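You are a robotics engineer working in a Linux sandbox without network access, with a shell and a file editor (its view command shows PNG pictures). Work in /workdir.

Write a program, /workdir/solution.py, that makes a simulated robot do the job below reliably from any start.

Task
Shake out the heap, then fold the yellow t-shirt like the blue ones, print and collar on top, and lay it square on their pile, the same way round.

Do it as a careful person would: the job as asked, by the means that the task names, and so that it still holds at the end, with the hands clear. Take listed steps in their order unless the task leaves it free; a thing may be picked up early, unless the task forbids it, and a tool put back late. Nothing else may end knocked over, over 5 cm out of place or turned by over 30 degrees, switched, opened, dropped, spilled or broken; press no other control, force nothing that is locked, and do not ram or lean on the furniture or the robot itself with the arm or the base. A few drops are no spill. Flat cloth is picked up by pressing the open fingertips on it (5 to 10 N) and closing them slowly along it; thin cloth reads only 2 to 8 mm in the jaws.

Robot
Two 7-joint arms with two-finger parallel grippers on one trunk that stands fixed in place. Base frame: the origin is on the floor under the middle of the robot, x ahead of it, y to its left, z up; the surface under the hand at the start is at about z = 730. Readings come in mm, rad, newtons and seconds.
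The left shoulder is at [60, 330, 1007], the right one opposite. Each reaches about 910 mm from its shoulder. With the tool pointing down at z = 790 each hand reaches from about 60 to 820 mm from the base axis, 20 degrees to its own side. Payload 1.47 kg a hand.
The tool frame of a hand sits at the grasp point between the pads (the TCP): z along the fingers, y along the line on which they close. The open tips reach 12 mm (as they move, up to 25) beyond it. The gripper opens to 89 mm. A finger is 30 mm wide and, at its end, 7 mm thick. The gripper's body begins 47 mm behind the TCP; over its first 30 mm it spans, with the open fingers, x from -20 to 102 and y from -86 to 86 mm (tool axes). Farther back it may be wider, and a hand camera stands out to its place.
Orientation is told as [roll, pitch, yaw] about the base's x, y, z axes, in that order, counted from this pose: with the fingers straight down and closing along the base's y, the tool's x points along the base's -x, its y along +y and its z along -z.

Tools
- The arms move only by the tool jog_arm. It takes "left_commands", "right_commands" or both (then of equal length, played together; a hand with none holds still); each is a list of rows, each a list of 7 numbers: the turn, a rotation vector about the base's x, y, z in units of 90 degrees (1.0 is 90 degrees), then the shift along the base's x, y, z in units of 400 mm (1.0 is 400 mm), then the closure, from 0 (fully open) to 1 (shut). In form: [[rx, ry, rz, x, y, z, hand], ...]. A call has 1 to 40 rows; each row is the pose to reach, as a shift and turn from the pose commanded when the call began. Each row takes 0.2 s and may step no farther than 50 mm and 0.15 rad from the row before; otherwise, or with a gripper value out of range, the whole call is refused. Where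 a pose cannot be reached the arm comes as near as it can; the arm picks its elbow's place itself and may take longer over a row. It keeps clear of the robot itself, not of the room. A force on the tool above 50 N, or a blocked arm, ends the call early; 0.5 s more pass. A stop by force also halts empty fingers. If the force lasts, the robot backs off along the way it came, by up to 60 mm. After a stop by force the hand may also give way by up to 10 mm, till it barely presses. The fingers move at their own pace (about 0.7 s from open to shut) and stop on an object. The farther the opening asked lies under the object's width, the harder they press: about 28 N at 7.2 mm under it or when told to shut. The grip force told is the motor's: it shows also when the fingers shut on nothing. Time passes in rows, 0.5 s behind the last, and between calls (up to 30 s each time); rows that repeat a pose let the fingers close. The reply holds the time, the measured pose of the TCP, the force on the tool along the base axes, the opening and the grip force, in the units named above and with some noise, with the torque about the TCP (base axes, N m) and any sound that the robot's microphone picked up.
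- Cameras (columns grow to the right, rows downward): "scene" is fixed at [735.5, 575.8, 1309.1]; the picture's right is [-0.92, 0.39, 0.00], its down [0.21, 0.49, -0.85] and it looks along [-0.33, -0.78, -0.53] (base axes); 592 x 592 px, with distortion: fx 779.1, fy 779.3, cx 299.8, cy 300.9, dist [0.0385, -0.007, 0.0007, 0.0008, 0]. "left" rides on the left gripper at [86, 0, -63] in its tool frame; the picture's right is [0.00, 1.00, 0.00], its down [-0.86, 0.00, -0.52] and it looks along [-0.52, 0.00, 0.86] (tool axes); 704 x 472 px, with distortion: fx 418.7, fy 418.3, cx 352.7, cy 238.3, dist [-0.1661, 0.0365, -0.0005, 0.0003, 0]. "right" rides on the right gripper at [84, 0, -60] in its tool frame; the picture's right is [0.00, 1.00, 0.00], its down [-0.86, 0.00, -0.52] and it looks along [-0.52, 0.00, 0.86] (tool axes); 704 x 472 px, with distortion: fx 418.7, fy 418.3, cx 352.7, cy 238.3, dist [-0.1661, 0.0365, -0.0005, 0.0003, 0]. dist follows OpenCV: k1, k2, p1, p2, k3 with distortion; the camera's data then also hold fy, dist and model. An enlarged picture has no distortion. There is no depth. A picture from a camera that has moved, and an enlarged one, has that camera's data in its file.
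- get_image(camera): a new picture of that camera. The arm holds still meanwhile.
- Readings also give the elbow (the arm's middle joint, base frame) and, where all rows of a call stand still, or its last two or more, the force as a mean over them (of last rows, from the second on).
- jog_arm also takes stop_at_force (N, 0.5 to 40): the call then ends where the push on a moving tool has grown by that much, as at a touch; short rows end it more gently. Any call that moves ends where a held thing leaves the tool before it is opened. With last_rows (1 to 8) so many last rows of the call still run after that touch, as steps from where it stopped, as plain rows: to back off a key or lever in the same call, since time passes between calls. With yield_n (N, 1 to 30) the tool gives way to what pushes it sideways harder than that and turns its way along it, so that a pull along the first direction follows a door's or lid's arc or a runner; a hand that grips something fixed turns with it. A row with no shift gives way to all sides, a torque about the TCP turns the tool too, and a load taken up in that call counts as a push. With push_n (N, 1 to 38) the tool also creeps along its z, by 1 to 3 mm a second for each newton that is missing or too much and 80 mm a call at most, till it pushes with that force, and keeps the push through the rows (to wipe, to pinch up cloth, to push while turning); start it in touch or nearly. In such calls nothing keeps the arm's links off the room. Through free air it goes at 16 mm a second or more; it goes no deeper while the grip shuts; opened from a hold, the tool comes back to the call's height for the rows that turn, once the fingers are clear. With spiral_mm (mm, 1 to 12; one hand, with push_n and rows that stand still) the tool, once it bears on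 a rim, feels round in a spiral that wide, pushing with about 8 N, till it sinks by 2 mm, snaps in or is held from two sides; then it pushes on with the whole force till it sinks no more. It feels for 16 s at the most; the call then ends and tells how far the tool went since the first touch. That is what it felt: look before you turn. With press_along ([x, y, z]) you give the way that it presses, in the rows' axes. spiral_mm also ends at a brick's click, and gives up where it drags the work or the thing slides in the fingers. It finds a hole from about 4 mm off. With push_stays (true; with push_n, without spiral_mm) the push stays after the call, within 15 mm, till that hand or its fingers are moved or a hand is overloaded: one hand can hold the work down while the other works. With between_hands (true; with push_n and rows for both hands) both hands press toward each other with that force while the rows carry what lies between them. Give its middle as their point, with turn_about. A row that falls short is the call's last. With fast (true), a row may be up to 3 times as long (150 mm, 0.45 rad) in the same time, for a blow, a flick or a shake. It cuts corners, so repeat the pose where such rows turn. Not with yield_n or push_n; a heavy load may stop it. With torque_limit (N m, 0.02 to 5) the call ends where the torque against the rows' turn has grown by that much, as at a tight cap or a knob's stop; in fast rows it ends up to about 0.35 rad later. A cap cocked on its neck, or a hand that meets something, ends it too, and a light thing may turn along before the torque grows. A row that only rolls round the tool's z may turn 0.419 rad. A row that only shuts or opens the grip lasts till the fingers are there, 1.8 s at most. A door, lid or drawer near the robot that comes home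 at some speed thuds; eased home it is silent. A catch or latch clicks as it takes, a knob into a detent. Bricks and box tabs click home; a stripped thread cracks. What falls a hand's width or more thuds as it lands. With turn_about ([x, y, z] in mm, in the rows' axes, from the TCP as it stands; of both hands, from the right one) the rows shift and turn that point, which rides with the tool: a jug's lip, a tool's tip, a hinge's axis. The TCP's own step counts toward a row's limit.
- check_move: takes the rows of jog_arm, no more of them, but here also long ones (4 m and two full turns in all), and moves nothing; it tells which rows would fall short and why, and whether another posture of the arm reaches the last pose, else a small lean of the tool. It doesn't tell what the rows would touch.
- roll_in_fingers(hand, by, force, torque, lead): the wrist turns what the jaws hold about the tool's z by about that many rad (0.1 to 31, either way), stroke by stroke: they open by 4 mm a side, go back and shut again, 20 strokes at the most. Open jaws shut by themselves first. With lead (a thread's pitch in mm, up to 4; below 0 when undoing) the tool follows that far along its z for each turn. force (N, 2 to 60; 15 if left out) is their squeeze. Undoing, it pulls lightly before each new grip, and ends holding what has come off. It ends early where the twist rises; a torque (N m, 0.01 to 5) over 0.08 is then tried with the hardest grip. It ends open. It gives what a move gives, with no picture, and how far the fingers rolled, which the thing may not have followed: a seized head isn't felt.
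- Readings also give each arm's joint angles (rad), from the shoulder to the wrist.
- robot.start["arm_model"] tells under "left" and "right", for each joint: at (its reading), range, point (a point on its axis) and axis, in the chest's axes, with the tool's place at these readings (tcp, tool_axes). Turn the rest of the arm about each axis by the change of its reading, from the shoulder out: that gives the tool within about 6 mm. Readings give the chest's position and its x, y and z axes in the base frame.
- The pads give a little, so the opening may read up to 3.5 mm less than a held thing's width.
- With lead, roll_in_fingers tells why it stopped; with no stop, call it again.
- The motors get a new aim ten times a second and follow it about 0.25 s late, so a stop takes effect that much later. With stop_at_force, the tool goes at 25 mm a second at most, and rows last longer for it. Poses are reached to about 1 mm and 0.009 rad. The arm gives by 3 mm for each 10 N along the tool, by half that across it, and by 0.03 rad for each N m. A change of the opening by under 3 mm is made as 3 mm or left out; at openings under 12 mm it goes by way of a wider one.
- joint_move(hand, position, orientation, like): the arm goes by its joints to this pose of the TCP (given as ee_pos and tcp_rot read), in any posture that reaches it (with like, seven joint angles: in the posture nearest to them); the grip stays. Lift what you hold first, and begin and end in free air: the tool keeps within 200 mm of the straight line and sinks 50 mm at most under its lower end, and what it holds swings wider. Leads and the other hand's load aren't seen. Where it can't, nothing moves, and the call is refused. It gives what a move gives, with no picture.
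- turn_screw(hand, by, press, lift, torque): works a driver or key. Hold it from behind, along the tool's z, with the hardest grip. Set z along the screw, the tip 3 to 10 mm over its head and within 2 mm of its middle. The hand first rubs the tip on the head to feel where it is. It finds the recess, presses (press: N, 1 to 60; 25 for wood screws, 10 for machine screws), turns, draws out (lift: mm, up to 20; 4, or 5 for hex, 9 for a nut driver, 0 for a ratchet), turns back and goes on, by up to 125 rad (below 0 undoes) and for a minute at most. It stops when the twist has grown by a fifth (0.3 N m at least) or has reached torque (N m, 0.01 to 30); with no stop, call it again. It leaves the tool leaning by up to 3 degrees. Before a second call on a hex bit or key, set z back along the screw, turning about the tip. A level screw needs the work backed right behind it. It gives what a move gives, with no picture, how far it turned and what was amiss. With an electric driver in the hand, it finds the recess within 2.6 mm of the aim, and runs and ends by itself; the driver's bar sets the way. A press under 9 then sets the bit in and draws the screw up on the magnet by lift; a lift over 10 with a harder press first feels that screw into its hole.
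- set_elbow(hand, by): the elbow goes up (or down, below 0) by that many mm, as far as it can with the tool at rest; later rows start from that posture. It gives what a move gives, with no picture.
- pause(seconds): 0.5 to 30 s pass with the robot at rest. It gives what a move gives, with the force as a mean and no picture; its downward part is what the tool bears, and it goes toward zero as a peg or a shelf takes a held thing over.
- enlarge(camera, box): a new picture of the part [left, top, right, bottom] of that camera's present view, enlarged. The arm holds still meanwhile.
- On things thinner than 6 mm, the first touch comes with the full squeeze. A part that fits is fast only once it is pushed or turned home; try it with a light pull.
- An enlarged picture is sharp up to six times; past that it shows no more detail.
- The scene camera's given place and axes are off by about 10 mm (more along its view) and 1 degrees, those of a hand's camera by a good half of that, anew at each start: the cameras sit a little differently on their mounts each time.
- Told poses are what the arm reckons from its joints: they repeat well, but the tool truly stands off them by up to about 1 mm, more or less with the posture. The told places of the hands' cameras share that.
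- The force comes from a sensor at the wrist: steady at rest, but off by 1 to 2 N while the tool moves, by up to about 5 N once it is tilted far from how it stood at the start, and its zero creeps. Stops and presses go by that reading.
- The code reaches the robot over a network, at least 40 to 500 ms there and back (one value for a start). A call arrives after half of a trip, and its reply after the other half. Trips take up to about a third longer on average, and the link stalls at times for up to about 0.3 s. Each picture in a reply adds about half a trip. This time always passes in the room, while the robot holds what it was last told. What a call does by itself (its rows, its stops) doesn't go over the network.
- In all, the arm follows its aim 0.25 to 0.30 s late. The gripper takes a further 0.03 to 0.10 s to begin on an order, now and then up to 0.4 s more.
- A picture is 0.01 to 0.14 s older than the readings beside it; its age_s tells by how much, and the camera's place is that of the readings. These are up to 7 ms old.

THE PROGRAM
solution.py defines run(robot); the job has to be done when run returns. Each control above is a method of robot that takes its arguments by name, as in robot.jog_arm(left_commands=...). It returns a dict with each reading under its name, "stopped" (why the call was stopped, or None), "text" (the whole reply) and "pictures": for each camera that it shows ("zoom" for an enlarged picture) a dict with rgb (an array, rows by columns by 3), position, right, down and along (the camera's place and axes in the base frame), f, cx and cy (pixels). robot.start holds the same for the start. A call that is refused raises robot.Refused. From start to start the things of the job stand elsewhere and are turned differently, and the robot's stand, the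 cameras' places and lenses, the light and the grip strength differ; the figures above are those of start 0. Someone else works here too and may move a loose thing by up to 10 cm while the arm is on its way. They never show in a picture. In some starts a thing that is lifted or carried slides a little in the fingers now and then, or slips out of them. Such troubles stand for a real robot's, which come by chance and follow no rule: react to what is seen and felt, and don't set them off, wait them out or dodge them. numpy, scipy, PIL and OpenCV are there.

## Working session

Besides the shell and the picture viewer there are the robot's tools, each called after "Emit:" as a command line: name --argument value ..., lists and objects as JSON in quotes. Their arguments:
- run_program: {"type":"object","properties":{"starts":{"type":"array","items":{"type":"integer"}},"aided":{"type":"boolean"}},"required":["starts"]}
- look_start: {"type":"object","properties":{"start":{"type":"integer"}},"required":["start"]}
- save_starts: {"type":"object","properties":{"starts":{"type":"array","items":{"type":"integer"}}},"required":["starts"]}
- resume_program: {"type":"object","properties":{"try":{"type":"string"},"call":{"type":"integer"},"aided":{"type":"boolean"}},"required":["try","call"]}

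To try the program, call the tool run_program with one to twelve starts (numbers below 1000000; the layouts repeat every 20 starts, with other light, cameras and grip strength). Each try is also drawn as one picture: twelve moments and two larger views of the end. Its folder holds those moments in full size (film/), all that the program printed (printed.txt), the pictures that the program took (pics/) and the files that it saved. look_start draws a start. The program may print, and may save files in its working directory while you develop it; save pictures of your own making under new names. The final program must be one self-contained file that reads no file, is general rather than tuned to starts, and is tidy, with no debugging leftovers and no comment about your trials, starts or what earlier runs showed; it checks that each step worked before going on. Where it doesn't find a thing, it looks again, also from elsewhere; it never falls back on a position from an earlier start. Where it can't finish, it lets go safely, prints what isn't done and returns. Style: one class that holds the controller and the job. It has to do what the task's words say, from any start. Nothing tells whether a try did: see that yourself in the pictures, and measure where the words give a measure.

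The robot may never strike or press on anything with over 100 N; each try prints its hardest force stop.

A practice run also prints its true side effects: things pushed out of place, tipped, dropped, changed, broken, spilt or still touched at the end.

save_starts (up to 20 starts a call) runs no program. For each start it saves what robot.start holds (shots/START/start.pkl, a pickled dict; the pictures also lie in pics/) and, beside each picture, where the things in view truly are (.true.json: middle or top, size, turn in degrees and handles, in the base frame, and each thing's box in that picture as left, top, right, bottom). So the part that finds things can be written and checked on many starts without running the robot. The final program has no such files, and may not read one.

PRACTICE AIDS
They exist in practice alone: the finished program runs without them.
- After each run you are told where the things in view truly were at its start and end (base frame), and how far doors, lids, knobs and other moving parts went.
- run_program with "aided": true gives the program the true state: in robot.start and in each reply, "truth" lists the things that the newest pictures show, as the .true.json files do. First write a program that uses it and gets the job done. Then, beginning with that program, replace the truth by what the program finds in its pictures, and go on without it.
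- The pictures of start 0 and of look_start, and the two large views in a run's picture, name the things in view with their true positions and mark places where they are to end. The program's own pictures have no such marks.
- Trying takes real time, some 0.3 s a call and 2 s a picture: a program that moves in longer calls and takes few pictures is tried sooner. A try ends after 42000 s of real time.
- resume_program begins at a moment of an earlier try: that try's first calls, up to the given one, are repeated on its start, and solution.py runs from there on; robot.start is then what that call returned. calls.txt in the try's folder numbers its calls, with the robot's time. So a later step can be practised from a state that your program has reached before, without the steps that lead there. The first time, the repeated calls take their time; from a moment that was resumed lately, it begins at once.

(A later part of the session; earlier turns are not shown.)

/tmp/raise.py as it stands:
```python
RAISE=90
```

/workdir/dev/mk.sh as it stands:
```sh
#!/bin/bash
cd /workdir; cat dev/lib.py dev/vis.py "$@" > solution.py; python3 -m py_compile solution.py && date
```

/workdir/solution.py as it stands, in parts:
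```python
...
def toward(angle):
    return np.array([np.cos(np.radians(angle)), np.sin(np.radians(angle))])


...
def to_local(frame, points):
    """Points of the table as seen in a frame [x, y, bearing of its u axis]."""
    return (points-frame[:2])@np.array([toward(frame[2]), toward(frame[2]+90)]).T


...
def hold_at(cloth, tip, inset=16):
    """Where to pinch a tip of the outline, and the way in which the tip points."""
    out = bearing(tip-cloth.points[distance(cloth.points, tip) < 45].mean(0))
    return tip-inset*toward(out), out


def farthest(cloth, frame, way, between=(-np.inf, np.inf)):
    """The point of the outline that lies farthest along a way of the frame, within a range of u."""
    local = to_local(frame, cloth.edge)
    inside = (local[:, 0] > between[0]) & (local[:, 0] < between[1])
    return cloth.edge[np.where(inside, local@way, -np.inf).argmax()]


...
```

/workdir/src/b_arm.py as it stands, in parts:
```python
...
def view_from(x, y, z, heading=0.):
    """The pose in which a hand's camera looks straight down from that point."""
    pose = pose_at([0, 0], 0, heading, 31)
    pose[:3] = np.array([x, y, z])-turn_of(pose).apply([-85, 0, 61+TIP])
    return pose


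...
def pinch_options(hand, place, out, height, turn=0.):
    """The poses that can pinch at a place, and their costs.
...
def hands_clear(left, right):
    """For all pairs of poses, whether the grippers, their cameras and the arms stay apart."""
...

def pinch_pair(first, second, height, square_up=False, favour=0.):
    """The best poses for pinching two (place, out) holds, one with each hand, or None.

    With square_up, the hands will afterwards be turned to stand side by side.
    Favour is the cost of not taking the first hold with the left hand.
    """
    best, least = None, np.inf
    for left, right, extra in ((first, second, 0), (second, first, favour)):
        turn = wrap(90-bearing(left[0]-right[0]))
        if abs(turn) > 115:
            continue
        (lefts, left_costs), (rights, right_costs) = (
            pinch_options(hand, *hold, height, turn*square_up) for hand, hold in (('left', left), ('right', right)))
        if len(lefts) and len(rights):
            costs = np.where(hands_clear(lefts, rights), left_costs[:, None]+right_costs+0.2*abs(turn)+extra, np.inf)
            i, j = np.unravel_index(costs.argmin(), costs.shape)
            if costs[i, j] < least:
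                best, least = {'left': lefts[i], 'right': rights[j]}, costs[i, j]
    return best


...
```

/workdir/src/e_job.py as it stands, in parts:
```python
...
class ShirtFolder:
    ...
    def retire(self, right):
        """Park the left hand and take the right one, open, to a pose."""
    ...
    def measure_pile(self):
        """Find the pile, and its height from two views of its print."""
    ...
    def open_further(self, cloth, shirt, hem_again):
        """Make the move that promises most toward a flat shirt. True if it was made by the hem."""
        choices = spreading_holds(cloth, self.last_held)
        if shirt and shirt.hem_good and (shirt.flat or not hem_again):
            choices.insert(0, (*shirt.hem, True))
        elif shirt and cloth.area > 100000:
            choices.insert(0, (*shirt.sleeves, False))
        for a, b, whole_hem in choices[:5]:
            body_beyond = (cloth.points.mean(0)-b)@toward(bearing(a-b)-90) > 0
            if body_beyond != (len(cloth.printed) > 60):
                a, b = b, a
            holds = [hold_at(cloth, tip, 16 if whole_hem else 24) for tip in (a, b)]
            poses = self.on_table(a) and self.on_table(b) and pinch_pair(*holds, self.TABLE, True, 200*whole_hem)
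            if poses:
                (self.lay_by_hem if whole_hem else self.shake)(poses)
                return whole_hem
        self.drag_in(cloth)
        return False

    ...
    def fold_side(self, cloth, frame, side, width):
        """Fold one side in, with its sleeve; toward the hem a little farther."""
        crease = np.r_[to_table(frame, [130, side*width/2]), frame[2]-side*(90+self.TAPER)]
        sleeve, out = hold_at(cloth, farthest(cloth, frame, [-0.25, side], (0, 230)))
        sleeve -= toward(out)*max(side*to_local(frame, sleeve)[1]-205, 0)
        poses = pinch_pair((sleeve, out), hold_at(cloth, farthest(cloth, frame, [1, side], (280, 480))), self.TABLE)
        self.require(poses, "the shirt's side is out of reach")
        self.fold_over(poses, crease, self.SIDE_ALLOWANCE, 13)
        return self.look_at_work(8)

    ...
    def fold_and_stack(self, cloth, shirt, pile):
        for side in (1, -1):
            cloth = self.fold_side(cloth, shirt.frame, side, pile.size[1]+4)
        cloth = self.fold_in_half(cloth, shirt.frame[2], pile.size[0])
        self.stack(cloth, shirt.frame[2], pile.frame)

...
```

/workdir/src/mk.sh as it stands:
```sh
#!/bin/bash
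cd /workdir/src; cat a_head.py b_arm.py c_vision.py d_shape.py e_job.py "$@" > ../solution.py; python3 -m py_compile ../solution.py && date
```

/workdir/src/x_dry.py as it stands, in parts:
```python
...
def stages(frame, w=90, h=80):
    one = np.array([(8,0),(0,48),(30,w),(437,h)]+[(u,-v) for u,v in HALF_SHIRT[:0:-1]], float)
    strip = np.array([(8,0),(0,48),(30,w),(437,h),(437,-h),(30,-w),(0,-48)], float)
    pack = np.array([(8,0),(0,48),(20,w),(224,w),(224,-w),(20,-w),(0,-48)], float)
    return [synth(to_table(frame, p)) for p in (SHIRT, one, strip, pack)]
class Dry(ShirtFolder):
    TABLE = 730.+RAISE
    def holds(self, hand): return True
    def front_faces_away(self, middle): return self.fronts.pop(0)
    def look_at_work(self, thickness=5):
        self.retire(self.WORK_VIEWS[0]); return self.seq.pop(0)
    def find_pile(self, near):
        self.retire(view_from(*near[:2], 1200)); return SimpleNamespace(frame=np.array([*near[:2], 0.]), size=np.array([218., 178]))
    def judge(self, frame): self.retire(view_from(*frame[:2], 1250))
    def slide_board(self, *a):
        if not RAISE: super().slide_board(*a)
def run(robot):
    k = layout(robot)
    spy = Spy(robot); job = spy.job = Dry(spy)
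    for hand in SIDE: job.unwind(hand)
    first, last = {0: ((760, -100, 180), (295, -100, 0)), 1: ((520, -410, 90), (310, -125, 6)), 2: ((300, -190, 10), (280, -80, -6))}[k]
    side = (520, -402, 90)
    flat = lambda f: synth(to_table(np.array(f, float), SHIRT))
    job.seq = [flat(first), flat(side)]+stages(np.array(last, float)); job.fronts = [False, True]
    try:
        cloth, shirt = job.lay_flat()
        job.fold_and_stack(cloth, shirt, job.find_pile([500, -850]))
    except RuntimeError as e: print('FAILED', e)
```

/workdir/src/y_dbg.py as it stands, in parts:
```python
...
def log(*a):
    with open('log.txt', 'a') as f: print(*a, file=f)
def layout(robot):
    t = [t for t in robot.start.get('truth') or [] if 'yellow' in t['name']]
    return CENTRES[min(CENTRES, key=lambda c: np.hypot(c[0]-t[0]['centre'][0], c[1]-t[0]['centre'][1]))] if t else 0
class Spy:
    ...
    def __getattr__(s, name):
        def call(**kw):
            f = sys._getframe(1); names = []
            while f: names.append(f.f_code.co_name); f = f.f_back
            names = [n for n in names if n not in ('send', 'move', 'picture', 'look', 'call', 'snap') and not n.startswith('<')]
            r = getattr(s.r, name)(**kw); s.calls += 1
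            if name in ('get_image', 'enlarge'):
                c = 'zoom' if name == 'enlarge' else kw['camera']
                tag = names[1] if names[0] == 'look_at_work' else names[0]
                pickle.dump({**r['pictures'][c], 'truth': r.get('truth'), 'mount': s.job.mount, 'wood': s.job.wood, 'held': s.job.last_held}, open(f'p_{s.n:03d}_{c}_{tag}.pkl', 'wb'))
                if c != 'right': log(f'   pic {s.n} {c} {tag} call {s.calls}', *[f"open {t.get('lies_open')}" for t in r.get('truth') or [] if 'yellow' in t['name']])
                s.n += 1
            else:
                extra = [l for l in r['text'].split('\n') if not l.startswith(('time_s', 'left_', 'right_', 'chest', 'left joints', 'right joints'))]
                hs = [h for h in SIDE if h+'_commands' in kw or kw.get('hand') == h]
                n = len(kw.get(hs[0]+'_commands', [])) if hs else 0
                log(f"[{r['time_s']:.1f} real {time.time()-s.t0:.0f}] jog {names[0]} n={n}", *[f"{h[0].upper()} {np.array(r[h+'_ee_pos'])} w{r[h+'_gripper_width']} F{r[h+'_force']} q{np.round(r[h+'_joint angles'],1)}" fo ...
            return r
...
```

```bash
cd /workdir/runs; for s in 0 1; do echo == $s; tail -n 7 010_start$s/log.txt | cut -c1-330; done; echo; cut -c1-260 010_start2/log.txt
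```

```text
== 0
[46.9 real 162] jog attempt n=19 L [715.3  49.2 854.1] w0.0 F[0.1, 0.0, -0.2] q[ 0.3  0.9  0.1  1.1 -0.1  1.1 -1.9] R [ 717.3 -247.7  854.3] w0.0 F[-0.1, -0.1, 0.5] q[ 0.1  0.8  0.   1.2 -0.   1.1  1. ]
[48.2 real 167] jog attempt n=3 L [713.6  48.9 934.2] w32.0 F[0.4, 0.1, 0.4] q[ 0.3  0.8  0.1  1.1 -0.1  1.1 -1.9] R [ 718.1 -248.1  933.6] w32.0 F[-0.3, 0.0, -0.5] q[ 0.1  0.7  0.   1.1 -0.   1.3  1. ]
[51.8 real 180] jog attempt n=14 L [ 400.2  380.5 1073.1] w88.8 F[0.1, 0.1, -0.2] q[-0.  -0.5 -0.1  2.2 -0.   1.4  1.1] R [ 438.3 -170.  1354.3] w88.8 F[-0.1, 0.2, 0.4] q[ 0.2 -0.3  0.2  1.4 -0.2  1.6  0.4]
[55.6 real 190] jog attempt n=10 L [ 400.1  379.3 1074.2] w88.8 F[0.0, 0.3, 0.0] q[-0.  -0.5 -0.1  2.2 -0.   1.4  1.1] R [ 458.7 -850.1 1104. ] w88.8 F[-0.1, -0.2, -0.2] q[-0.4  0.6 -1.1  1.2  1.1  1.5 -1.4]
[59.2 real 200] jog attempt n=10 L [411.5 106.4 889.5] w32.0 F[0.1, 0.2, -0.3] q[ 0.6 -0.1  0.   2.4 -0.   0.9 -0.8] R [719.7  43.8 890.9] w32.0 F[-0.1, -0.4, 0.4] q[ 0.7  0.9 -0.3  1.1  0.4  0.9 -0.5]
[62.8 real 213] jog attempt n=7 L [411.1 105.4 851.5] w0.0 F[-0.1, 0.2, 0.0] q[ 0.6  0.   0.   2.4  0.   0.7 -0.8] R [720.3  45.1 857.1] w0.0 F[0.0, -0.4, 0.5] q[ 0.7  1.  -0.4  1.   0.5  0.9 -0.5]
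[65.0 real 223] jog attempt n=8 L [405.7 -63.8 872.6] w0.0 F[0.1, 0.4, 0.0] q[ 0.7  0.3  0.1  2.  -0.1  0.9 -0.4] R [716.2 -47.8 860.2] w0.0 F[0.1, -0.4, 0.5] q[ 0.6  0.8 -0.3  1.4  0.5  0.8 -0.7] left hand out of reach, approached as far as the arm can: row 7 (row 7: the arm would meet the other arm; short by 20.0 mm and 0.0 ra
== 1
[49.5 real 175] jog attempt n=19 L [715.   48.7 853.5] w0.0 F[0.0, 0.5, -0.1] q[ 0.4  0.9 -0.   1.1  0.   1.1 -2. ] R [ 718.5 -247.2  853.5] w0.0 F[0.1, 0.2, 0.3] q[ 0.1  0.8  0.1  1.2 -0.   1.1  1. ]
[51.7 real 182] jog attempt n=3 L [714.7  49.4 933.3] w32.0 F[0.4, 0.4, 0.1] q[ 0.4  0.8 -0.   1.1  0.   1.1 -2. ] R [ 717.2 -248.4  934. ] w32.0 F[0.1, 0.1, 0.1] q[ 0.1  0.7  0.   1.1 -0.   1.3  1. ]
[55.2 real 193] jog attempt n=14 L [ 399.7  380.  1074.5] w88.4 F[0.2, 0.5, 0.2] q[ 0.1 -0.5 -0.2  2.2 -0.1  1.4  1.2] R [ 438.8 -170.1 1353.9] w88.4 F[0.6, 0.3, 0.2] q[ 0.2 -0.3  0.2  1.4 -0.2  1.6  0.4]
[58.9 real 203] jog attempt n=10 L [ 400.4  380.3 1074.6] w88.4 F[0.5, 0.4, 0.3] q[ 0.1 -0.5 -0.2  2.2 -0.1  1.4  1.2] R [ 459.1 -850.4 1104.3] w88.4 F[0.3, 0.1, 0.0] q[-0.4  0.6 -1.1  1.2  1.1  1.5 -1.4]
[62.8 real 217] jog attempt n=11 L [404.2  92.  888.3] w31.6 F[0.2, 0.6, -0.4] q[ 0.7 -0.1 -0.1  2.3 -0.   0.9 -0.6] R [713.9  61.2 891.6] w31.6 F[0.7, 0.1, 0.1] q[ 0.7  0.9 -0.4  1.1  0.6  0.8 -0.7]
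[65.6 real 229] jog attempt n=7 L [404.9  92.1 851.8] w0.0 F[0.2, 1.0, -0.4] q[ 0.7  0.  -0.1  2.4  0.   0.7 -0.6] R [714.3  62.3 854.9] w0.0 F[0.6, 0.0, -0.5] q[ 0.7  0.9 -0.4  1.1  0.7  0.8 -0.8]
[68.4 real 241] jog attempt n=8 L [414.6 -51.7 901.5] w0.0 F[0.1, 0.4, -0.3] q[ 0.9  0.2 -0.1  1.9  0.   1.  -0.4] R [719.9 -23.4 878.1] w0.0 F[0.4, 0.1, -0.2] q[ 0.6  0.8 -0.4  1.3  0.7  0.8 -0.9] left hand out of reach, approached as far as the arm can: row 6 (row 6: the arm would meet the other arm; short by 24.0 mm and 0.0 r

[4.9 real 14] jog unwind n=0 L [ 399.6  379.5 1073.9] w88.8 F[-0.2, -0.3, -0.2] q[-0.  -0.5 -0.1  2.2 -0.   1.4  1.1]
[8.7 real 26] jog unwind n=0 R [ 449.8 -249.9 1124. ] w88.8 F[0.1, 0.5, 0.1] q[ 0.1 -0.3  0.1  1.9  0.   1.5  0.2]
[11.3 real 35] jog attempt n=6 L [ 400.1  380.8 1073.6] w88.8 F[-0.1, 0.0, 0.1] q[-0.  -0.5 -0.1  2.2 -0.   1.4  1.1] R [ 438.3 -169.7 1354.7] w88.8 F[0.4, 0.3, 0.4] q[ 0.2 -0.3  0.3  1.4 -0.1  1.6  0.4]
[14.3 real 45] jog attempt n=7 L [692.5  28.7 889.6] w31.9 F[-0.1, -0.6, -0.2] q[ 0.4  0.8  0.2  1.1 -0.3  1.1  1.4] R [ 742.4 -261.   886.4] w31.9 F[0.1, 0.4, 0.4] q[ 0.1  0.8  0.1  1.1 -0.1  1.2  0.8]
[17.8 real 58] jog attempt n=7 L [693.9  28.1 856.8] w0.0 F[-0.4, -0.7, -0.7] q[ 0.4  0.9  0.1  1.1 -0.3  1.1  1.4] R [ 742.6 -259.9  853.2] w0.0 F[0.0, 0.2, 0.0] q[ 0.1  0.9  0.1  1.  -0.1  1.2  0.8]
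[20.8 real 69] jog attempt n=7 L [ 409.3   48.3 1331.8] w0.0 F[-0.3, -1.2, -1.0] q[ 0.5 -0.1  0.3  1.1 -0.3  1.8  1.3] R [ 412.6 -248.1 1330.7] w0.0 F[0.0, 0.5, 0.1] q[ 0.1 -0.4  0.1  1.5 -0.   1.6  1. ]
[22.7 real 75] jog attempt n=2 L [ 410.1   50.3 1331.6] w0.0 F[0.1, -1.6, -0.9] q[ 0.5 -0.1  0.3  1.1 -0.3  1.8  1.3] R [ 407.8 -250.5 1333.6] w0.0 F[0.2, 0.0, -0.2] q[ 0.1 -0.4  0.1  1.5 -0.   1.6  1. ]
[27.3 real 92] jog attempt n=19 L [668.2  24.8 854.1] w0.0 F[-0.1, -0.7, 0.1] q[ 0.2  0.9  0.4  1.1 -0.3  1.2 -0.4] R [371.5  17.5 852.5] w0.0 F[-0.1, 0.4, 0.0] q[0.1 0.1 0.7 2.4 0.4 0.5 2.4]
[28.6 real 96] jog attempt n=3 L [666.6  26.1 934.2] w31.9 F[0.1, 0.1, -1.0] q[ 0.2  0.8  0.4  1.  -0.3  1.3 -0.4] R [371.7  17.8 933.2] w31.9 F[0.2, 0.3, -0.2] q[ 0.1 -0.1  0.7  2.3  0.5  0.7  2.4]
[31.4 real 105] jog attempt n=11 L [ 399.9  380.1 1073.6] w88.8 F[-0.2, -0.2, 0.1] q[-0.4 -0.5  0.2  2.2  0.1  1.4  1. ] R [ 439.6 -169.7 1353.4] w88.8 F[0.0, 0.2, -0.3] q[ 0.2 -0.3  0.2  1.4 -0.2  1.6  0.4]
[34.9 real 114] jog attempt n=9 L [375.4  22.2 889.7] w31.6 F[0.0, -0.1, 0.1] q[ 0.2  0.   0.6  2.3  0.   0.9 -0. ] R [668.   24.9 889.9] w32.4 F[-0.1, 0.2, -0.2] q[ 0.4  0.9  0.3  1.  -0.2  1.2 -0.2]
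[38.3 real 127] jog attempt n=7 L [375.   22.7 851.7] w0.0 F[-0.1, -0.2, 0.2] q[ 0.2  0.1  0.6  2.3 -0.1  0.8  0. ] R [668.4  25.8 854.6] w0.0 F[0.2, 0.3, -0.2] q[ 0.4  0.9  0.3  1.1 -0.2  1.1 -0.1]
[41.4 real 137] jog attempt n=8 L [ 410.1   47.6 1331.8] w0.0 F[0.0, -1.5, -0.9] q[ 0.3 -0.1  0.5  1.1 -0.3  1.7 -1.6] R [ 412.1 -246.9 1329.8] w0.0 F[0.4, 0.2, -0.3] q[ 0.1 -0.4  0.1  1.5 -0.   1.6  1. ]
[43.3 real 144] jog attempt n=2 L [ 410.    50.2 1331.9] w0.0 F[-0.1, -1.3, -0.9] q[ 0.3 -0.1  0.5  1.1 -0.3  1.8 -1.6] R [ 407.8 -252.1 1333.4] w0.0 F[0.1, 0.0, -0.1] q[ 0.1 -0.4  0.1  1.5 -0.   1.6  1. ]
[48.6 real 162] jog attempt n=19 L [714.8  49.6 853.6] w0.0 F[0.1, -0.4, -0.1] q[ 0.2  0.9  0.3  1.1 -0.3  1.1 -1.9] R [ 717.5 -248.3  853.5] w0.0 F[0.1, 0.1, -0.2] q[ 0.1  0.8  0.   1.2 -0.   1.1  1. ]
[50.7 real 169] jog attempt n=3 L [714.1  49.3 933.4] w31.9 F[0.2, -0.4, -0.4] q[ 0.2  0.8  0.3  1.1 -0.2  1.1 -1.8] R [ 719.2 -247.6  934.3] w31.9 F[0.2, 0.2, -0.2] q[ 0.1  0.7  0.   1.1 -0.   1.3  1. ]
[54.3 real 181] jog attempt n=14 L [ 400.1  380.  1074.1] w88.8 F[-0.6, 0.0, 0.3] q[-0.3 -0.5  0.1  2.2  0.   1.4  1. ] R [ 438.1 -169.9 1353.9] w88.3 F[0.4, 0.3, -0.3] q[ 0.2 -0.3  0.2  1.4 -0.2  1.6  0.4]
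[58.2 real 195] jog attempt n=10 L [ 400.5  380.1 1074.2] w88.8 F[-0.3, 0.0, 0.1] q[-0.3 -0.5  0.1  2.2  0.   1.4  1. ] R [ 458.7 -850.4 1104. ] w88.3 F[0.2, 0.3, -0.1] q[-0.4  0.6 -1.   1.2  1.   1.5 -1.4]
[61.6 real 206] jog attempt n=11 L [417.  112.6 888.7] w31.6 F[0.0, -0.2, 0.2] q[ 0.4 -0.1  0.2  2.4  0.   0.9 -0.9] R [717.2  19.9 892.2] w32.4 F[0.1, 0.3, -0.5] q[ 0.7  0.9 -0.4  1.1  0.4  0.9 -0.4]
[64.3 real 217] jog attempt n=7 L [417.3 112.5 851.5] w0.0 F[-0.4, 0.1, 0.2] q[ 0.4  0.   0.2  2.4  0.   0.7 -0.9] R [718.1  19.5 856.1] w0.0 F[0.1, 0.4, -0.2] q[ 0.7  0.9 -0.4  1.2  0.5  0.8 -0.4]
[67.4 real 229] jog attempt n=8 L [392.6 -67.2 858.6] w0.0 F[-0.5, 0.0, 0.1] q[ 0.6  0.3  0.3  2.  -0.1  0.9 -0.5] R [703.7 -71.3 860.5] w0.0 F[0.1, 0.4, -0.4] q[ 0.7  0.7 -0.4  1.5  0.5  0.7 -0.6]
[69.5 real 236] jog attempt n=3 L [391.7 -68.5 936.2] w31.9 F[-0.2, 0.1, 0.0] q[ 0.6  0.2  0.3  1.9 -0.1  1.1 -0.5] R [705.5 -72.6 940.1] w31.9 F[0.2, 0.4, -0.1] q[ 0.7  0.6 -0.5  1.4  0.5  0.9 -0.6]
[73.4 real 249] jog attempt n=12 L [ 400.3  379.8 1073.4] w88.3 F[-0.3, 0.0, 0.0] q[-0.3 -0.5  0.1  2.2  0.1  1.4  1. ] R [ 438.1 -169.3 1354.5] w88.3 F[0.2, 0.0, 0.0] q[ 0.9 -0.3 -0.2  1.4 -0.4  1.6  0.6]
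[77.5 real 262] jog attempt n=13 L [ 377.8 -288.8  892.8] w31.6 F[0.1, 1.2, 0.6] q[ 0.5  0.7  0.6  1.6  0.5  0.6 -1.4] R [ 686.1 -269.5  887.8] w31.9 F[0.1, 0.2, -0.2] q[ 0.5  0.7 -0.5  1.4  0.4  1.2  0.8]
[80.2 real 270] jog attempt n=7 L [ 377.8 -288.1  855.7] w0.0 F[0.1, 0.9, 0.3] q[ 0.5  0.7  0.6  1.6  0.6  0.5 -1.5] R [ 685.2 -269.7  851.7] w0.0 F[0.4, 0.2, -0.3] q[ 0.5  0.7 -0.5  1.4  0.4  1.1  0.8]
[83.3 real 281] jog attempt n=8 L [391.8 -92.5 862.1] w0.0 F[0.1, 0.9, 0.3] q[ 0.1  0.3  0.7  2.2  0.9  0.6 -1.9] R [ 691.7 -184.6  857. ] w0.0 F[0.2, 0.2, -0.5] q[ 0.6  0.8 -0.5  1.3  0.4  1.1  0.9]
[84.6 real 285] jog attempt n=3 L [391.9 -92.7 940.5] w31.9 F[0.2, 1.1, 0.2] q[ 0.   0.2  0.7  2.1  0.8  0.8 -1.8] R [ 692.  -185.6  937.1] w31.9 F[0.2, -0.3, -0.7] q[ 0.6  0.7 -0.5  1.2  0.4  1.3  1. ]
[88.8 real 298] jog attempt n=14 L [ 399.9  379.3 1074.5] w88.3 F[-0.3, 0.1, -0.1] q[-0.9 -0.6  0.6  2.2  0.3  1.5  0.8] R [ 438.9 -169.4 1354.2] w88.3 F[0.3, 0.2, -0.4] q[ 1.  -0.3 -0.3  1.4 -0.4  1.6  0.6]
[91.8 real 308] jog attempt n=7 L [704.  -53.5 891.5] w37.9 F[0.1, -0.6, -0.7] q[ 0.1  1.   0.8  1.1 -0.8  1.   0.8] R [ 689.6 -194.   889.8] w38.4 F[0.1, 0.1, 0.1] q[ 0.6  0.7 -0.6  1.4  0.5  1.2  0. ]
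[95.2 real 317] jog attempt n=7 L [702.9 -53.5 857.5] w0.0 F[-0.2, -0.7, -0.5] q[ 0.1  1.   0.8  1.2 -0.8  0.9  0.8] R [ 688.8 -193.5  853.7] w0.0 F[0.2, 0.2, -0.1] q[ 0.6  0.8 -0.6  1.4  0.6  1.1 -0. ]
[98.8 real 332] jog attempt n=14 L [332.6 -14.5 872.4] w0.0 F[0.1, -0.4, -0.8] q[-0.3 -0.3  1.2  2.6  0.3  0.4  0.6] R [ 332.2 -156.6  868.5] w0.0 F[0.1, 0.3, -0.1] q[ 0.9 -0.4 -0.5  2.8 -0.1  0.7  0.7]
[100.1 real 336] jog attempt n=3 L [331.9 -16.4 953. ] w37.9 F[0.2, -0.4, -0.8] q[-0.1 -0.5  1.   2.5  0.4  0.7  0.5] R [ 331.2 -156.3  949.3] w37.9 F[0.2, 0.1, -0.3] q[ 0.9 -0.6 -0.4  2.6 -0.2  1.   0.8]
[102.5 real 342] jog attempt n=9 L [ 401.   381.  1073.6] w88.8 F[-0.3, 0.2, 0.0] q[-0.6 -0.5  0.3  2.2  0.1  1.4  0.9] R [ 439.5 -170.3 1353.8] w88.8 F[0.4, 0.2, -0.1] q[ 0.9 -0.3 -0.2  1.4 -0.4  1.6  0.6]
[105.4 real 350] jog attempt n=10 L [ 399.6  379.4 1073.6] w88.8 F[-0.2, 0.1, -0.3] q[-0.6 -0.5  0.3  2.2  0.1  1.4  0.9] R [ 458.3 -848.7 1103.1] w88.8 F[0.2, 0.3, -0.1] q[ 1.3 -1.  -1.5  1.2 -0.8  1.4 -0.5]
[107.9 real 359] jog attempt n=8 L [ 399.6  380.2 1074.5] w88.8 F[-0.2, 0.1, -0.2] q[-0.6 -0.5  0.3  2.2  0.1  1.4  0.9] R [ 408.6 -327.6 1104.3] w88.8 F[0.2, 0.4, -0.1] q[ 0.7 -1.  -0.4  2.5 -0.6  1.1  0.5]
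[111.0 real 369] jog attempt n=8 L [499.8 -41.5 891.3] w40.0 F[-0.1, 0.5, -0.1] q[-0.1  0.5  0.8  1.8 -0.2  0.8  2.3] R [ 487.2 -162.1  891.3] w40.4 F[0.3, 0.3, -0.3] q[ 0.7  0.  -0.4  2.3  0.3  0.8  1.8]
[114.6 real 381] jog attempt n=7 L [499.9 -43.1 854.1] w0.0 F[0.2, 0.2, -0.1] q[-0.   0.5  0.8  1.9 -0.3  0.8  2.3] R [ 487.3 -161.5  854.8] w0.0 F[0.1, 0.5, -0.3] q[ 0.7  0.1 -0.4  2.3  0.4  0.7  1.7]
[117.1 real 391] jog attempt n=9 L [ 493.2  -41.9 1136.3] w0.0 F[0.0, -0.2, -0.5] q[-0.2  0.1  1.   1.6 -0.1  1.2  2.2] R [ 481.1 -160.5 1135.8] w0.0 F[0.2, 0.7, -0.5] q[ 0.7 -0.3 -0.3  2.  -0.1  1.2  2.1]
[119.6 real 403] jog attempt n=9 L [ 560.  -264.3 1130.7] w0.0 F[-0.1, -1.4, -1.4] q[ 0.6  0.7  0.7  1.  -0.9  1.   2.9] R [ 560.1 -386.8 1131.9] w0.0 F[0.4, 0.3, -0.1] q[ 0.7 -0.5 -0.7  2.1 -0.   0.7  1.5]
[122.9 real 420] jog attempt n=13 L [ 350.8 -266.1  907.2] w0.0 F[-0.2, 0.1, 0.0] q[ 0.5  0.8  0.9  1.4 -0.6  1.   3. ] R [ 350.4 -386.7  907.5] w0.0 F[0.3, 0.3, -0.1] q[ 0.4 -0.6 -0.7  2.7 -0.2  1.   1.5]
[124.2 real 425] jog attempt n=3 L [ 350.4 -267.2  986.8] w30.0 F[0.1, 0.4, -0.8] q[ 0.5  0.7  0.9  1.3 -0.5  1.2  2.9] R [ 351.4 -386.3  987.4] w30.0 F[0.2, 0.3, -0.5] q[ 0.4 -0.7 -0.6  2.5 -0.2  1.3  1.6]
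[127.5 real 439] jog attempt n=12 L [ 400.6  380.5 1074.3] w88.3 F[-0.5, -0.1, -0.3] q[-0.3 -0.5  0.1  2.2  0.1  1.4  1. ] R [ 409.  -326.9 1154.7] w88.8 F[0.1, 0.1, -0.1] q[ 0.8 -1.  -0.4  2.3 -0.6  1.2  0.5]
[129.9 real 448] jog attempt n=8 L [ 399.9  379.9 1074.1] w88.3 F[-0.5, -0.1, -0.3] q[-0.3 -0.5  0.1  2.2  0.1  1.4  1. ] R [ 458.6 -850.2 1152.9] w88.8 F[0.7, 0.6, 0.0] q[ 1.4 -1.  -1.4  1.  -0.9  1.5 -0.5]
```

```bash
cd /workdir/src; python3 - <<'E'
s=open('b_arm.py').read()
s=s.replace('''def pinch_pair(first, second, height, square_up=False, favour=0.):
    """The best poses for pinching two (place, out) holds, one with each hand, or None.

    With square_up, the hands will afterwards be turned to stand side by side.
''','''def mirrored(poses, crease):
    """The poses shifted to the other side of a line, given as a frame whose u axis points across it."""
    across = -2*to_local(crease, poses[..., :2])[..., :1]*toward(crease[2])
    return np.concatenate([poses[..., :2]+across, poses[..., 2:]], -1)


def pinch_pair(first, second, height, crease=None, favour=0.):
    """The best poses for pinching two (place, out) holds, one with each hand, or None.

    The hands will afterwards cross the crease, or with none be turned to stand side by side.
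''')
s=s.replace("pinch_options(hand, *hold, height, turn*square_up) for hand, hold in (('left', left), ('right', right)))","pinch_options(hand, *hold, height, turn*(crease is None)) for hand, hold in (('left', left), ('right', right)))")
s=s.replace('''            costs = np.where(hands_clear(lefts, rights), left_costs''','''            clear = hands_clear(lefts, rights)
            if crease is not None:
                clear &= hands_clear(mirrored(lefts, crease), mirrored(rights, crease))
            costs = np.where(clear, left_costs''')
open('b_arm.py','w').write(s)
s=open('e_job.py').read()
s=s.replace("pinch_pair(*holds, self.TABLE, True, 200*whole_hem)","pinch_pair(*holds, self.TABLE, favour=200*whole_hem)")
s=s.replace("        poses = pinch_pair((sleeve, out), hold_at(cloth, farthest(cloth, frame, [1, side], (280, 480))), self.TABLE)\n","        corner = hold_at(cloth, farthest(cloth, frame, [1, side], (280, 480)))\n        poses = pinch_pair((sleeve, out), corner, self.TABLE, crease)\n")
open('e_job.py','w').write(s)
E
echo "RAISE=0" > /tmp/raise.py; ./mk.sh y_dbg.py /tmp/raise.py x_dry.py; cd ..; cat > dev/f1.py <<'E'
exec(open('/workdir/solution.py').read())
class J(ShirtFolder):
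    def __init__(s): pass
    def fold_over(s,poses,crease,*a): s.out=poses
    def look_at_work(s,*a): return None
j=J()
for x in (270,300,330):
  for y in (-140,-100,-70):
    for a in (-10,0,10):
        fr=np.array([x,y,a],float); fr[1]-=220*np.sin(np.radians(a)); st=stages(fr); o=[]
        for side,c in ((1,st[0]),(-1,st[1])):
            try:
                j.fold_side(c,fr,side,182); o.append(' '.join(f"{h[0]}({p[0]:.0f},{p[1]:.0f} h{p[3]:.0f} l{np.hypot(*p[4:]):.0f})" for h,p in j.out.items()))
            except RuntimeError: o.append('NONE')
        print(x,y,a,' | '.join(o))
E
python3 dev/f1.py
```

```text
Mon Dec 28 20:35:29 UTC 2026
270 -140 -10 l(421,74 h-84 l6) r(719,-29 h34 l12) | l(346,-331 h-115 l42) r(662,-320 h-55 l0)
270 -140 0 l(388,59 h-76 l12) r(700,10 h44 l18) | l(385,-353 h-106 l48) r(695,-285 h-46 l0)
270 -140 10 l(662,40 h56 l0) r(346,51 h116 l6) | l(420,-368 h-95 l48) r(710,-241 h114 l12)
270 -100 -10 l(421,114 h-84 l6) r(719,11 h34 l12) | l(346,-291 h-115 l36) r(662,-280 h-55 l0)
270 -100 0 l(388,99 h-76 l12) r(700,50 h44 l12) | l(385,-313 h-106 l42) r(695,-245 h-46 l0)
270 -100 10 l(662,80 h56 l0) r(346,91 h116 l12) | l(719,-212 h-36 l48) r(420,-321 h85 l0)
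270 -70 -10 l(420,151 h-84 l0) r(719,41 h34 l18) | l(346,-261 h-115 l30) r(662,-250 h-55 l0)
270 -70 0 l(388,129 h-76 l6) r(700,80 h44 l18) | l(700,-220 h-46 l42) r(386,-276 h74 l0)
270 -70 10 l(662,110 h56 l0) r(346,121 h116 l18) | l(719,-182 h-36 l42) r(420,-291 h85 l0)
300 -140 -10 l(451,74 h-84 l6) r(749,-29 h34 l18) | l(376,-331 h-115 l42) r(692,-320 h-55 l0)
300 -140 0 l(418,59 h-76 l12) r(730,10 h44 l18) | l(415,-353 h-106 l48) r(725,-285 h-46 l0)
300 -140 10 l(696,45 h56 l6) r(376,51 h116 l12) | l(450,-368 h-95 l48) r(742,-241 h99 l12)
300 -100 -10 l(451,114 h-84 l6) r(749,11 h34 l18) | l(376,-291 h-115 l36) r(692,-280 h-55 l0)
300 -100 0 l(418,99 h-76 l6) r(730,50 h44 l24) | l(415,-313 h-106 l42) r(725,-245 h-46 l0)
300 -100 10 l(692,80 h56 l0) r(376,91 h116 l12) | l(450,-328 h-95 l48) r(742,-201 h99 l6)
300 -70 -10 l(450,151 h-84 l0) r(749,41 h34 l24) | l(376,-261 h-115 l30) r(692,-250 h-55 l0)
300 -70 0 l(418,129 h-76 l6) r(730,80 h44 l24) | l(415,-283 h-106 l42) r(725,-215 h-46 l0)
300 -70 10 l(692,110 h56 l0) r(376,121 h116 l18) | l(451,-298 h-80 l48) r(749,-180 h-21 l6)
330 -140 -10 l(481,74 h-84 l6) r(779,-29 h34 l24) | l(406,-331 h-115 l36) r(722,-320 h-55 l0)
330 -140 0 l(448,59 h-76 l12) r(760,10 h44 l24) | l(446,-353 h-91 l48) r(760,-290 h-46 l6)
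330 -140 10 l(412,38 h-64 l18) r(726,45 h56 l24) | l(480,-368 h-95 l42) r(775,-241 h69 l18)
330 -100 -10 l(480,121 h-84 l0) r(779,11 h34 l36) | l(406,-291 h-115 l36) r(722,-280 h-55 l0)
330 -100 0 l(448,99 h-76 l6) r(760,50 h44 l30) | l(445,-313 h-106 l48) r(760,-250 h-46 l6)
330 -100 10 l(412,78 h-64 l12) r(726,85 h56 l30) | l(480,-328 h-95 l48) r(779,-205 h24 l24)
330 -70 -10 l(480,151 h-84 l0) r(779,41 h34 l30) | l(406,-261 h-115 l30) r(722,-250 h-55 l0)
330 -70 0 l(448,129 h-76 l6) r(760,80 h44 l30) | l(445,-283 h-106 l42) r(760,-220 h-46 l6)
330 -70 10 l(726,115 h56 l6) r(406,121 h116 l18) | l(481,-298 h-80 l48) r(780,-177 h9 l12)
```

```bash
cd /workdir/src; python3 - <<'E'
s=open('e_job.py').read()
s=s.replace("max(side*to_local(frame, sleeve)[1]-205, 0)","max(side*to_local(frame, sleeve)[1]-205, sleeve[1]-108, 0)")
open('e_job.py','w').write(s)
s=open('x_dry.py').read()
s=s[:s.index('class Dry')]+'''class Dry(ShirtFolder):
    TABLE = 730.+RAISE
    def holds(self, hand): return True
    def look_at_work(self, thickness=5):
        self.retire(self.WORK_VIEWS[0]); return self.seq.pop(0)
    def low(self, name, *a):
        self.TABLE = 730.
        try: return getattr(ShirtFolder, name)(self, *a)
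        finally: self.TABLE = 730.+RAISE
    def judge(self, frame): self.retire(view_from(*frame[:2], 1250))
    def slide_board(self, *a):
        t = self.TABLE; self.TABLE = 730.; super().slide_board(*a); self.TABLE = t
    def fetch_pile(self, home, packet):
        p = super().fetch_pile(home, SimpleNamespace(frame=packet.frame+[0, -150, 0], size=packet.size)); log('fetched', p.frame, p.size); return p
    def lay_on_pile(self, cloth, packet, pile):
        self.pile_height += RAISE
        super().lay_on_pile(cloth, packet, SimpleNamespace(frame=pile.frame+[0, 150, 0], size=pile.size))
        self.pile_height -= RAISE
FRAMES = [(298,-100,0),(270,-140,-10),(270,-140,10),(270,-75,-10),(270,-75,10),(330,-140,-10),(330,-140,10),(330,-75,-10),(330,-75,10),(300,-125,5),(280,-100,-5),(310,-100,4)]
def run(robot):
    k = layout(robot)
    spy = Spy(robot); job = spy.job = Dry(spy)
    job.pile_height = 780.
    job.low('get_ready'); pile = job.measure_pile(); log('pile', pile.frame, pile.size, job.pile_height)
    frame = np.array(FRAMES[k % 12], float); frame[1] -= 220*np.sin(np.radians(frame[2]))
    job.seq = stages(frame)
    try:
        job.fold_and_stack(job.seq.pop(0), SimpleNamespace(frame=frame), pile)
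    except RuntimeError as e: print('FAILED', e)
'''
open('x_dry.py','w').write(s)
s=open('y_dbg.py').read()
s=s.replace("('send', 'move', 'picture', 'look', 'call', 'snap')","('send', 'move', 'attempt', 'carry', 'picture', 'look', 'call', 'snap')")
open('y_dbg.py','w').write(s)
E
echo "RAISE=90" > /tmp/raise.py; ./mk.sh y_dbg.py /tmp/raise.py x_dry.py
```

```text
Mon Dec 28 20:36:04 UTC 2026
```

Emit:
run_program --starts '[0,1,2,3,4,5,6,7,8,9,10,23]' --aided true

```text
start 0: the program ran to its end; ended at 139 s after 68 calls; force stops 0; side effects: none; picture: runs/011_start0/film.png
truly, at the start (base frame, mm): yellow t-shirt middle [521.0, -155.0, 758.0], its own corners (two of the hem, then the upper outer ends) [[490.0, -97.0, 732.0], [448.0, -178.0, 732.0], [449.0, -219.0, 731.0], [549.0, -66.0, 731.0]], the middle of its top edge [575.0, -241.0, 732.0], 21% lying open
truly, at the end (base frame, mm): yellow t-shirt middle [521.0, -155.0, 758.0], its own corners (two of the hem, then the upper outer ends) [[490.0, -97.0, 732.0], [448.0, -178.0, 732.0], [449.0, -219.0, 731.0], [549.0, -66.0, 731.0]], the middle of its top edge [575.0, -241.0, 732.0], 21% lying open; folded blue t-shirt middle [482.0, -720.0, 772.0], turned -74.0 degrees; folded blue t-shirt middle [492.0, -708.0, 750.0], turned -76.0 degrees; shirt board middle [486.0, -714.0, 735.0], turned -75.0 degrees

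start 1: the program ran to its end; ended at 155 s after 70 calls; force stops 0; side effects: none; picture: runs/011_start1/film.png
truly, at the start (base frame, mm): yellow t-shirt middle [538.0, -153.0, 757.0], its own corners (two of the hem, then the upper outer ends) [[542.0, -144.0, 731.0], [496.0, -181.0, 731.0], [465.0, -205.0, 732.0], [610.0, -97.0, 731.0]], the middle of its top edge [431.0, -160.0, 733.0], 25% lying open
truly, at the end (base frame, mm): yellow t-shirt middle [538.0, -153.0, 757.0], its own corners (two of the hem, then the upper outer ends) [[542.0, -144.0, 731.0], [496.0, -181.0, 731.0], [465.0, -205.0, 732.0], [610.0, -97.0, 731.0]], the middle of its top edge [431.0, -160.0, 733.0], 25% lying open; folded blue t-shirt middle [526.0, -754.0, 772.0], turned -65.0 degrees; folded blue t-shirt middle [533.0, -748.0, 750.0], turned -68.0 degrees; shirt board middle [529.0, -748.0, 735.0], turned -66.0 degrees

start 2: the program ran to its end; ended at 145 s after 70 calls; force stops 0; side effects: none; picture: runs/011_start2/film.png
truly, at the start (base frame, mm): yellow t-shirt middle [515.0, -162.0, 758.0], its own corners (two of the hem, then the upper outer ends) [[449.0, -156.0, 732.0], [493.0, -236.0, 732.0], [527.0, -258.0, 731.0], [457.0, -89.0, 731.0]], the middle of its top edge [616.0, -166.0, 732.0], 20% lying open
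truly, at the end (base frame, mm): yellow t-shirt middle [515.0, -162.0, 758.0], its own corners (two of the hem, then the upper outer ends) [[449.0, -156.0, 732.0], [493.0, -236.0, 732.0], [527.0, -258.0, 731.0], [457.0, -89.0, 731.0]], the middle of its top edge [616.0, -166.0, 732.0], 20% lying open; folded blue t-shirt middle [506.0, -752.0, 772.0], turned -92.0 degrees; folded blue t-shirt middle [516.0, -751.0, 750.0], turned -94.0 degrees; shirt board middle [512.0, -748.0, 735.0], turned -93.0 degrees

start 3: the program ran to its end; ended at 146 s after 68 calls; force stops 0; side effects: none; picture: runs/011_start3/film.png
truly, at the start (base frame, mm): yellow t-shirt middle [516.0, -151.0, 757.0], its own corners (two of the hem, then the upper outer ends) [[506.0, -145.0, 731.0], [537.0, -195.0, 731.0], [557.0, -230.0, 732.0], [469.0, -71.0, 731.0]], the middle of its top edge [507.0, -258.0, 733.0], 24% lying open
truly, at the end (base frame, mm): yellow t-shirt middle [516.0, -151.0, 757.0], its own corners (two of the hem, then the upper outer ends) [[506.0, -145.0, 731.0], [537.0, -195.0, 731.0], [557.0, -230.0, 732.0], [469.0, -71.0, 731.0]], the middle of its top edge [507.0, -258.0, 733.0], 24% lying open; folded blue t-shirt middle [485.0, -717.0, 772.0], turned -106.0 degrees; folded blue t-shirt middle [494.0, -716.0, 750.0], turned -109.0 degrees; shirt board middle [491.0, -714.0, 735.0], turned -107.0 degrees

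start 4: the program ran to its end; ended at 136 s after 66 calls; force stops 0; side effects: none; picture: runs/011_start4/film.png
truly, at the start (base frame, mm): yellow t-shirt middle [523.0, -148.0, 757.0], its own corners (two of the hem, then the upper outer ends) [[517.0, -139.0, 731.0], [522.0, -197.0, 731.0], [523.0, -238.0, 732.0], [518.0, -56.0, 731.0]], the middle of its top edge [467.0, -239.0, 733.0], 24% lying open
truly, at the end (base frame, mm): yellow t-shirt middle [523.0, -148.0, 757.0], its own corners (two of the hem, then the upper outer ends) [[517.0, -139.0, 731.0], [522.0, -197.0, 731.0], [523.0, -238.0, 732.0], [518.0, -56.0, 731.0]], the middle of its top edge [467.0, -239.0, 733.0], 24% lying open; folded blue t-shirt middle [532.0, -731.0, 772.0], turned -67.0 degrees; folded blue t-shirt middle [540.0, -724.0, 750.0], turned -70.0 degrees; shirt board middle [535.0, -725.0, 735.0], turned -68.0 degrees

start 5: the program ran to its end; ended at 158 s after 66 calls; force stops 0; side effects: none; picture: runs/011_start5/film.png
truly, at the start (base frame, mm): yellow t-shirt middle [509.0, -159.0, 757.0], its own corners (two of the hem, then the upper outer ends) [[499.0, -159.0, 731.0], [552.0, -183.0, 731.0], [588.0, -201.0, 732.0], [426.0, -119.0, 731.0]], the middle of its top edge [562.0, -252.0, 733.0], 24% lying open
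truly, at the end (base frame, mm): yellow t-shirt middle [509.0, -159.0, 757.0], its own corners (two of the hem, then the upper outer ends) [[499.0, -159.0, 731.0], [552.0, -183.0, 731.0], [588.0, -201.0, 732.0], [426.0, -119.0, 731.0]], the middle of its top edge [562.0, -252.0, 733.0], 24% lying open; folded blue t-shirt middle [469.0, -810.0, 772.0], turned -114.0 degrees; folded blue t-shirt middle [478.0, -805.0, 750.0], turned -117.0 degrees; shirt board middle [476.0, -807.0, 735.0], turned -115.0 degrees

start 6: the program ran to its end; ended at 149 s after 68 calls; force stops 0; side effects: none; picture: runs/011_start6/film.png
truly, at the start (base frame, mm): yellow t-shirt middle [528.0, -148.0, 757.0], its own corners (two of the hem, then the upper outer ends) [[525.0, -138.0, 731.0], [512.0, -195.0, 731.0], [502.0, -234.0, 732.0], [550.0, -59.0, 731.0]], the middle of its top edge [447.0, -219.0, 733.0], 24% lying open; die sandwich leaflet middle [959.0, 386.0, 863.0], turned -90.0 degrees
truly, at the end (base frame, mm): yellow t-shirt middle [528.0, -148.0, 757.0], its own corners (two of the hem, then the upper outer ends) [[525.0, -138.0, 731.0], [512.0, -195.0, 731.0], [502.0, -234.0, 732.0], [550.0, -59.0, 731.0]], the middle of its top edge [447.0, -219.0, 733.0], 24% lying open; folded blue t-shirt middle [511.0, -777.0, 772.0], turned -93.0 degrees; folded blue t-shirt middle [521.0, -777.0, 750.0], turned -95.0 degrees; shirt board middle [517.0, -773.0, 735.0], turned -94.0 degrees

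start 7: the program ran to its end; ended at 158 s after 70 calls; force stops 0; side effects: none; picture: runs/011_start7/film.png
truly, at the start (base frame, mm): yellow t-shirt middle [515.0, -151.0, 757.0], its own corners (two of the hem, then the upper outer ends) [[506.0, -146.0, 731.0], [537.0, -195.0, 731.0], [558.0, -230.0, 732.0], [468.0, -72.0, 731.0]], the middle of its top edge [508.0, -258.0, 733.0], 24% lying open
truly, at the end (base frame, mm): yellow t-shirt middle [515.0, -151.0, 757.0], its own corners (two of the hem, then the upper outer ends) [[506.0, -146.0, 731.0], [537.0, -195.0, 731.0], [558.0, -230.0, 732.0], [468.0, -72.0, 731.0]], the middle of its top edge [508.0, -258.0, 733.0], 24% lying open; folded blue t-shirt middle [510.0, -743.0, 772.0], turned -97.0 degrees; folded blue t-shirt middle [520.0, -746.0, 750.0], turned -99.0 degrees; shirt board middle [515.0, -739.0, 735.0], turned -98.0 degrees

start 8: the program ran to its end; ended at 134 s after 68 calls; force stops 0; side effects: none; picture: runs/011_start8/film.png
truly, at the start (base frame, mm): yellow t-shirt middle [516.0, -171.0, 758.0], its own corners (two of the hem, then the upper outer ends) [[465.0, -212.0, 732.0], [553.0, -238.0, 732.0], [593.0, -229.0, 731.0], [423.0, -160.0, 731.0]], the middle of its top edge [590.0, -101.0, 732.0], 20% lying open
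truly, at the end (base frame, mm): yellow t-shirt middle [516.0, -171.0, 758.0], its own corners (two of the hem, then the upper outer ends) [[465.0, -212.0, 732.0], [553.0, -238.0, 732.0], [593.0, -229.0, 731.0], [423.0, -160.0, 731.0]], the middle of its top edge [590.0, -101.0, 732.0], 20% lying open; folded blue t-shirt middle [520.0, -779.0, 772.0], turned -58.0 degrees; folded blue t-shirt middle [525.0, -774.0, 750.0], turned -60.0 degrees; shirt board middle [522.0, -772.0, 735.0], turned -59.0 degrees

start 9: the program ran to its end; ended at 176 s after 70 calls; force stops 0; side effects: none; picture: runs/011_start9/film.png
truly, at the start (base frame, mm): yellow t-shirt middle [515.0, -178.0, 757.0], its own corners (two of the hem, then the upper outer ends) [[513.0, -189.0, 731.0], [550.0, -143.0, 731.0], [576.0, -113.0, 732.0], [456.0, -249.0, 731.0]], the middle of its top edge [619.0, -151.0, 733.0], 24% lying open
truly, at the end (base frame, mm): yellow t-shirt middle [515.0, -178.0, 757.0], its own corners (two of the hem, then the upper outer ends) [[513.0, -189.0, 731.0], [550.0, -143.0, 731.0], [576.0, -113.0, 732.0], [456.0, -249.0, 731.0]], the middle of its top edge [619.0, -151.0, 733.0], 24% lying open; folded blue t-shirt middle [500.0, -856.0, 772.0], turned -84.0 degrees; folded blue t-shirt middle [513.0, -853.0, 750.0], turned -88.0 degrees; shirt board middle [506.0, -856.0, 735.0], turned -87.0 degrees

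start 10: the program ran to its end; ended at 153 s after 70 calls; force stops 0; side effects: none; picture: runs/011_start10/film.png
truly, at the start (base frame, mm): yellow t-shirt middle [542.0, -161.0, 757.0], its own corners (two of the hem, then the upper outer ends) [[550.0, -154.0, 731.0], [492.0, -165.0, 731.0], [453.0, -171.0, 732.0], [632.0, -146.0, 731.0]], the middle of its top edge [445.0, -115.0, 733.0], 24% lying open
truly, at the end (base frame, mm): yellow t-shirt middle [542.0, -161.0, 757.0], its own corners (two of the hem, then the upper outer ends) [[550.0, -154.0, 731.0], [492.0, -165.0, 731.0], [453.0, -171.0, 732.0], [632.0, -146.0, 731.0]], the middle of its top edge [445.0, -115.0, 733.0], 24% lying open; folded blue t-shirt middle [490.0, -855.0, 772.0], turned -75.0 degrees; folded blue t-shirt middle [503.0, -848.0, 750.0], turned -78.0 degrees; shirt board middle [497.0, -856.0, 735.0], turned -77.0 degrees

start 23: the program ran to its end; ended at 142 s after 68 calls; force stops 0; side effects: none; picture: runs/011_start23/film.png
truly, at the start (base frame, mm): yellow t-shirt middle [516.0, -151.0, 757.0], its own corners (two of the hem, then the upper outer ends) [[506.0, -145.0, 731.0], [537.0, -195.0, 731.0], [557.0, -230.0, 732.0], [469.0, -71.0, 731.0]], the middle of its top edge [507.0, -258.0, 733.0], 24% lying open
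truly, at the end (base frame, mm): yellow t-shirt middle [516.0, -151.0, 757.0], its own corners (two of the hem, then the upper outer ends) [[506.0, -145.0, 731.0], [537.0, -195.0, 731.0], [557.0, -230.0, 732.0], [469.0, -71.0, 731.0]], the middle of its top edge [507.0, -258.0, 733.0], 24% lying open; folded blue t-shirt middle [484.0, -719.0, 772.0], turned -106.0 degrees; folded blue t-shirt middle [493.0, -719.0, 750.0], turned -109.0 degrees; shirt board middle [490.0, -716.0, 735.0], turned -107.0 degrees
```

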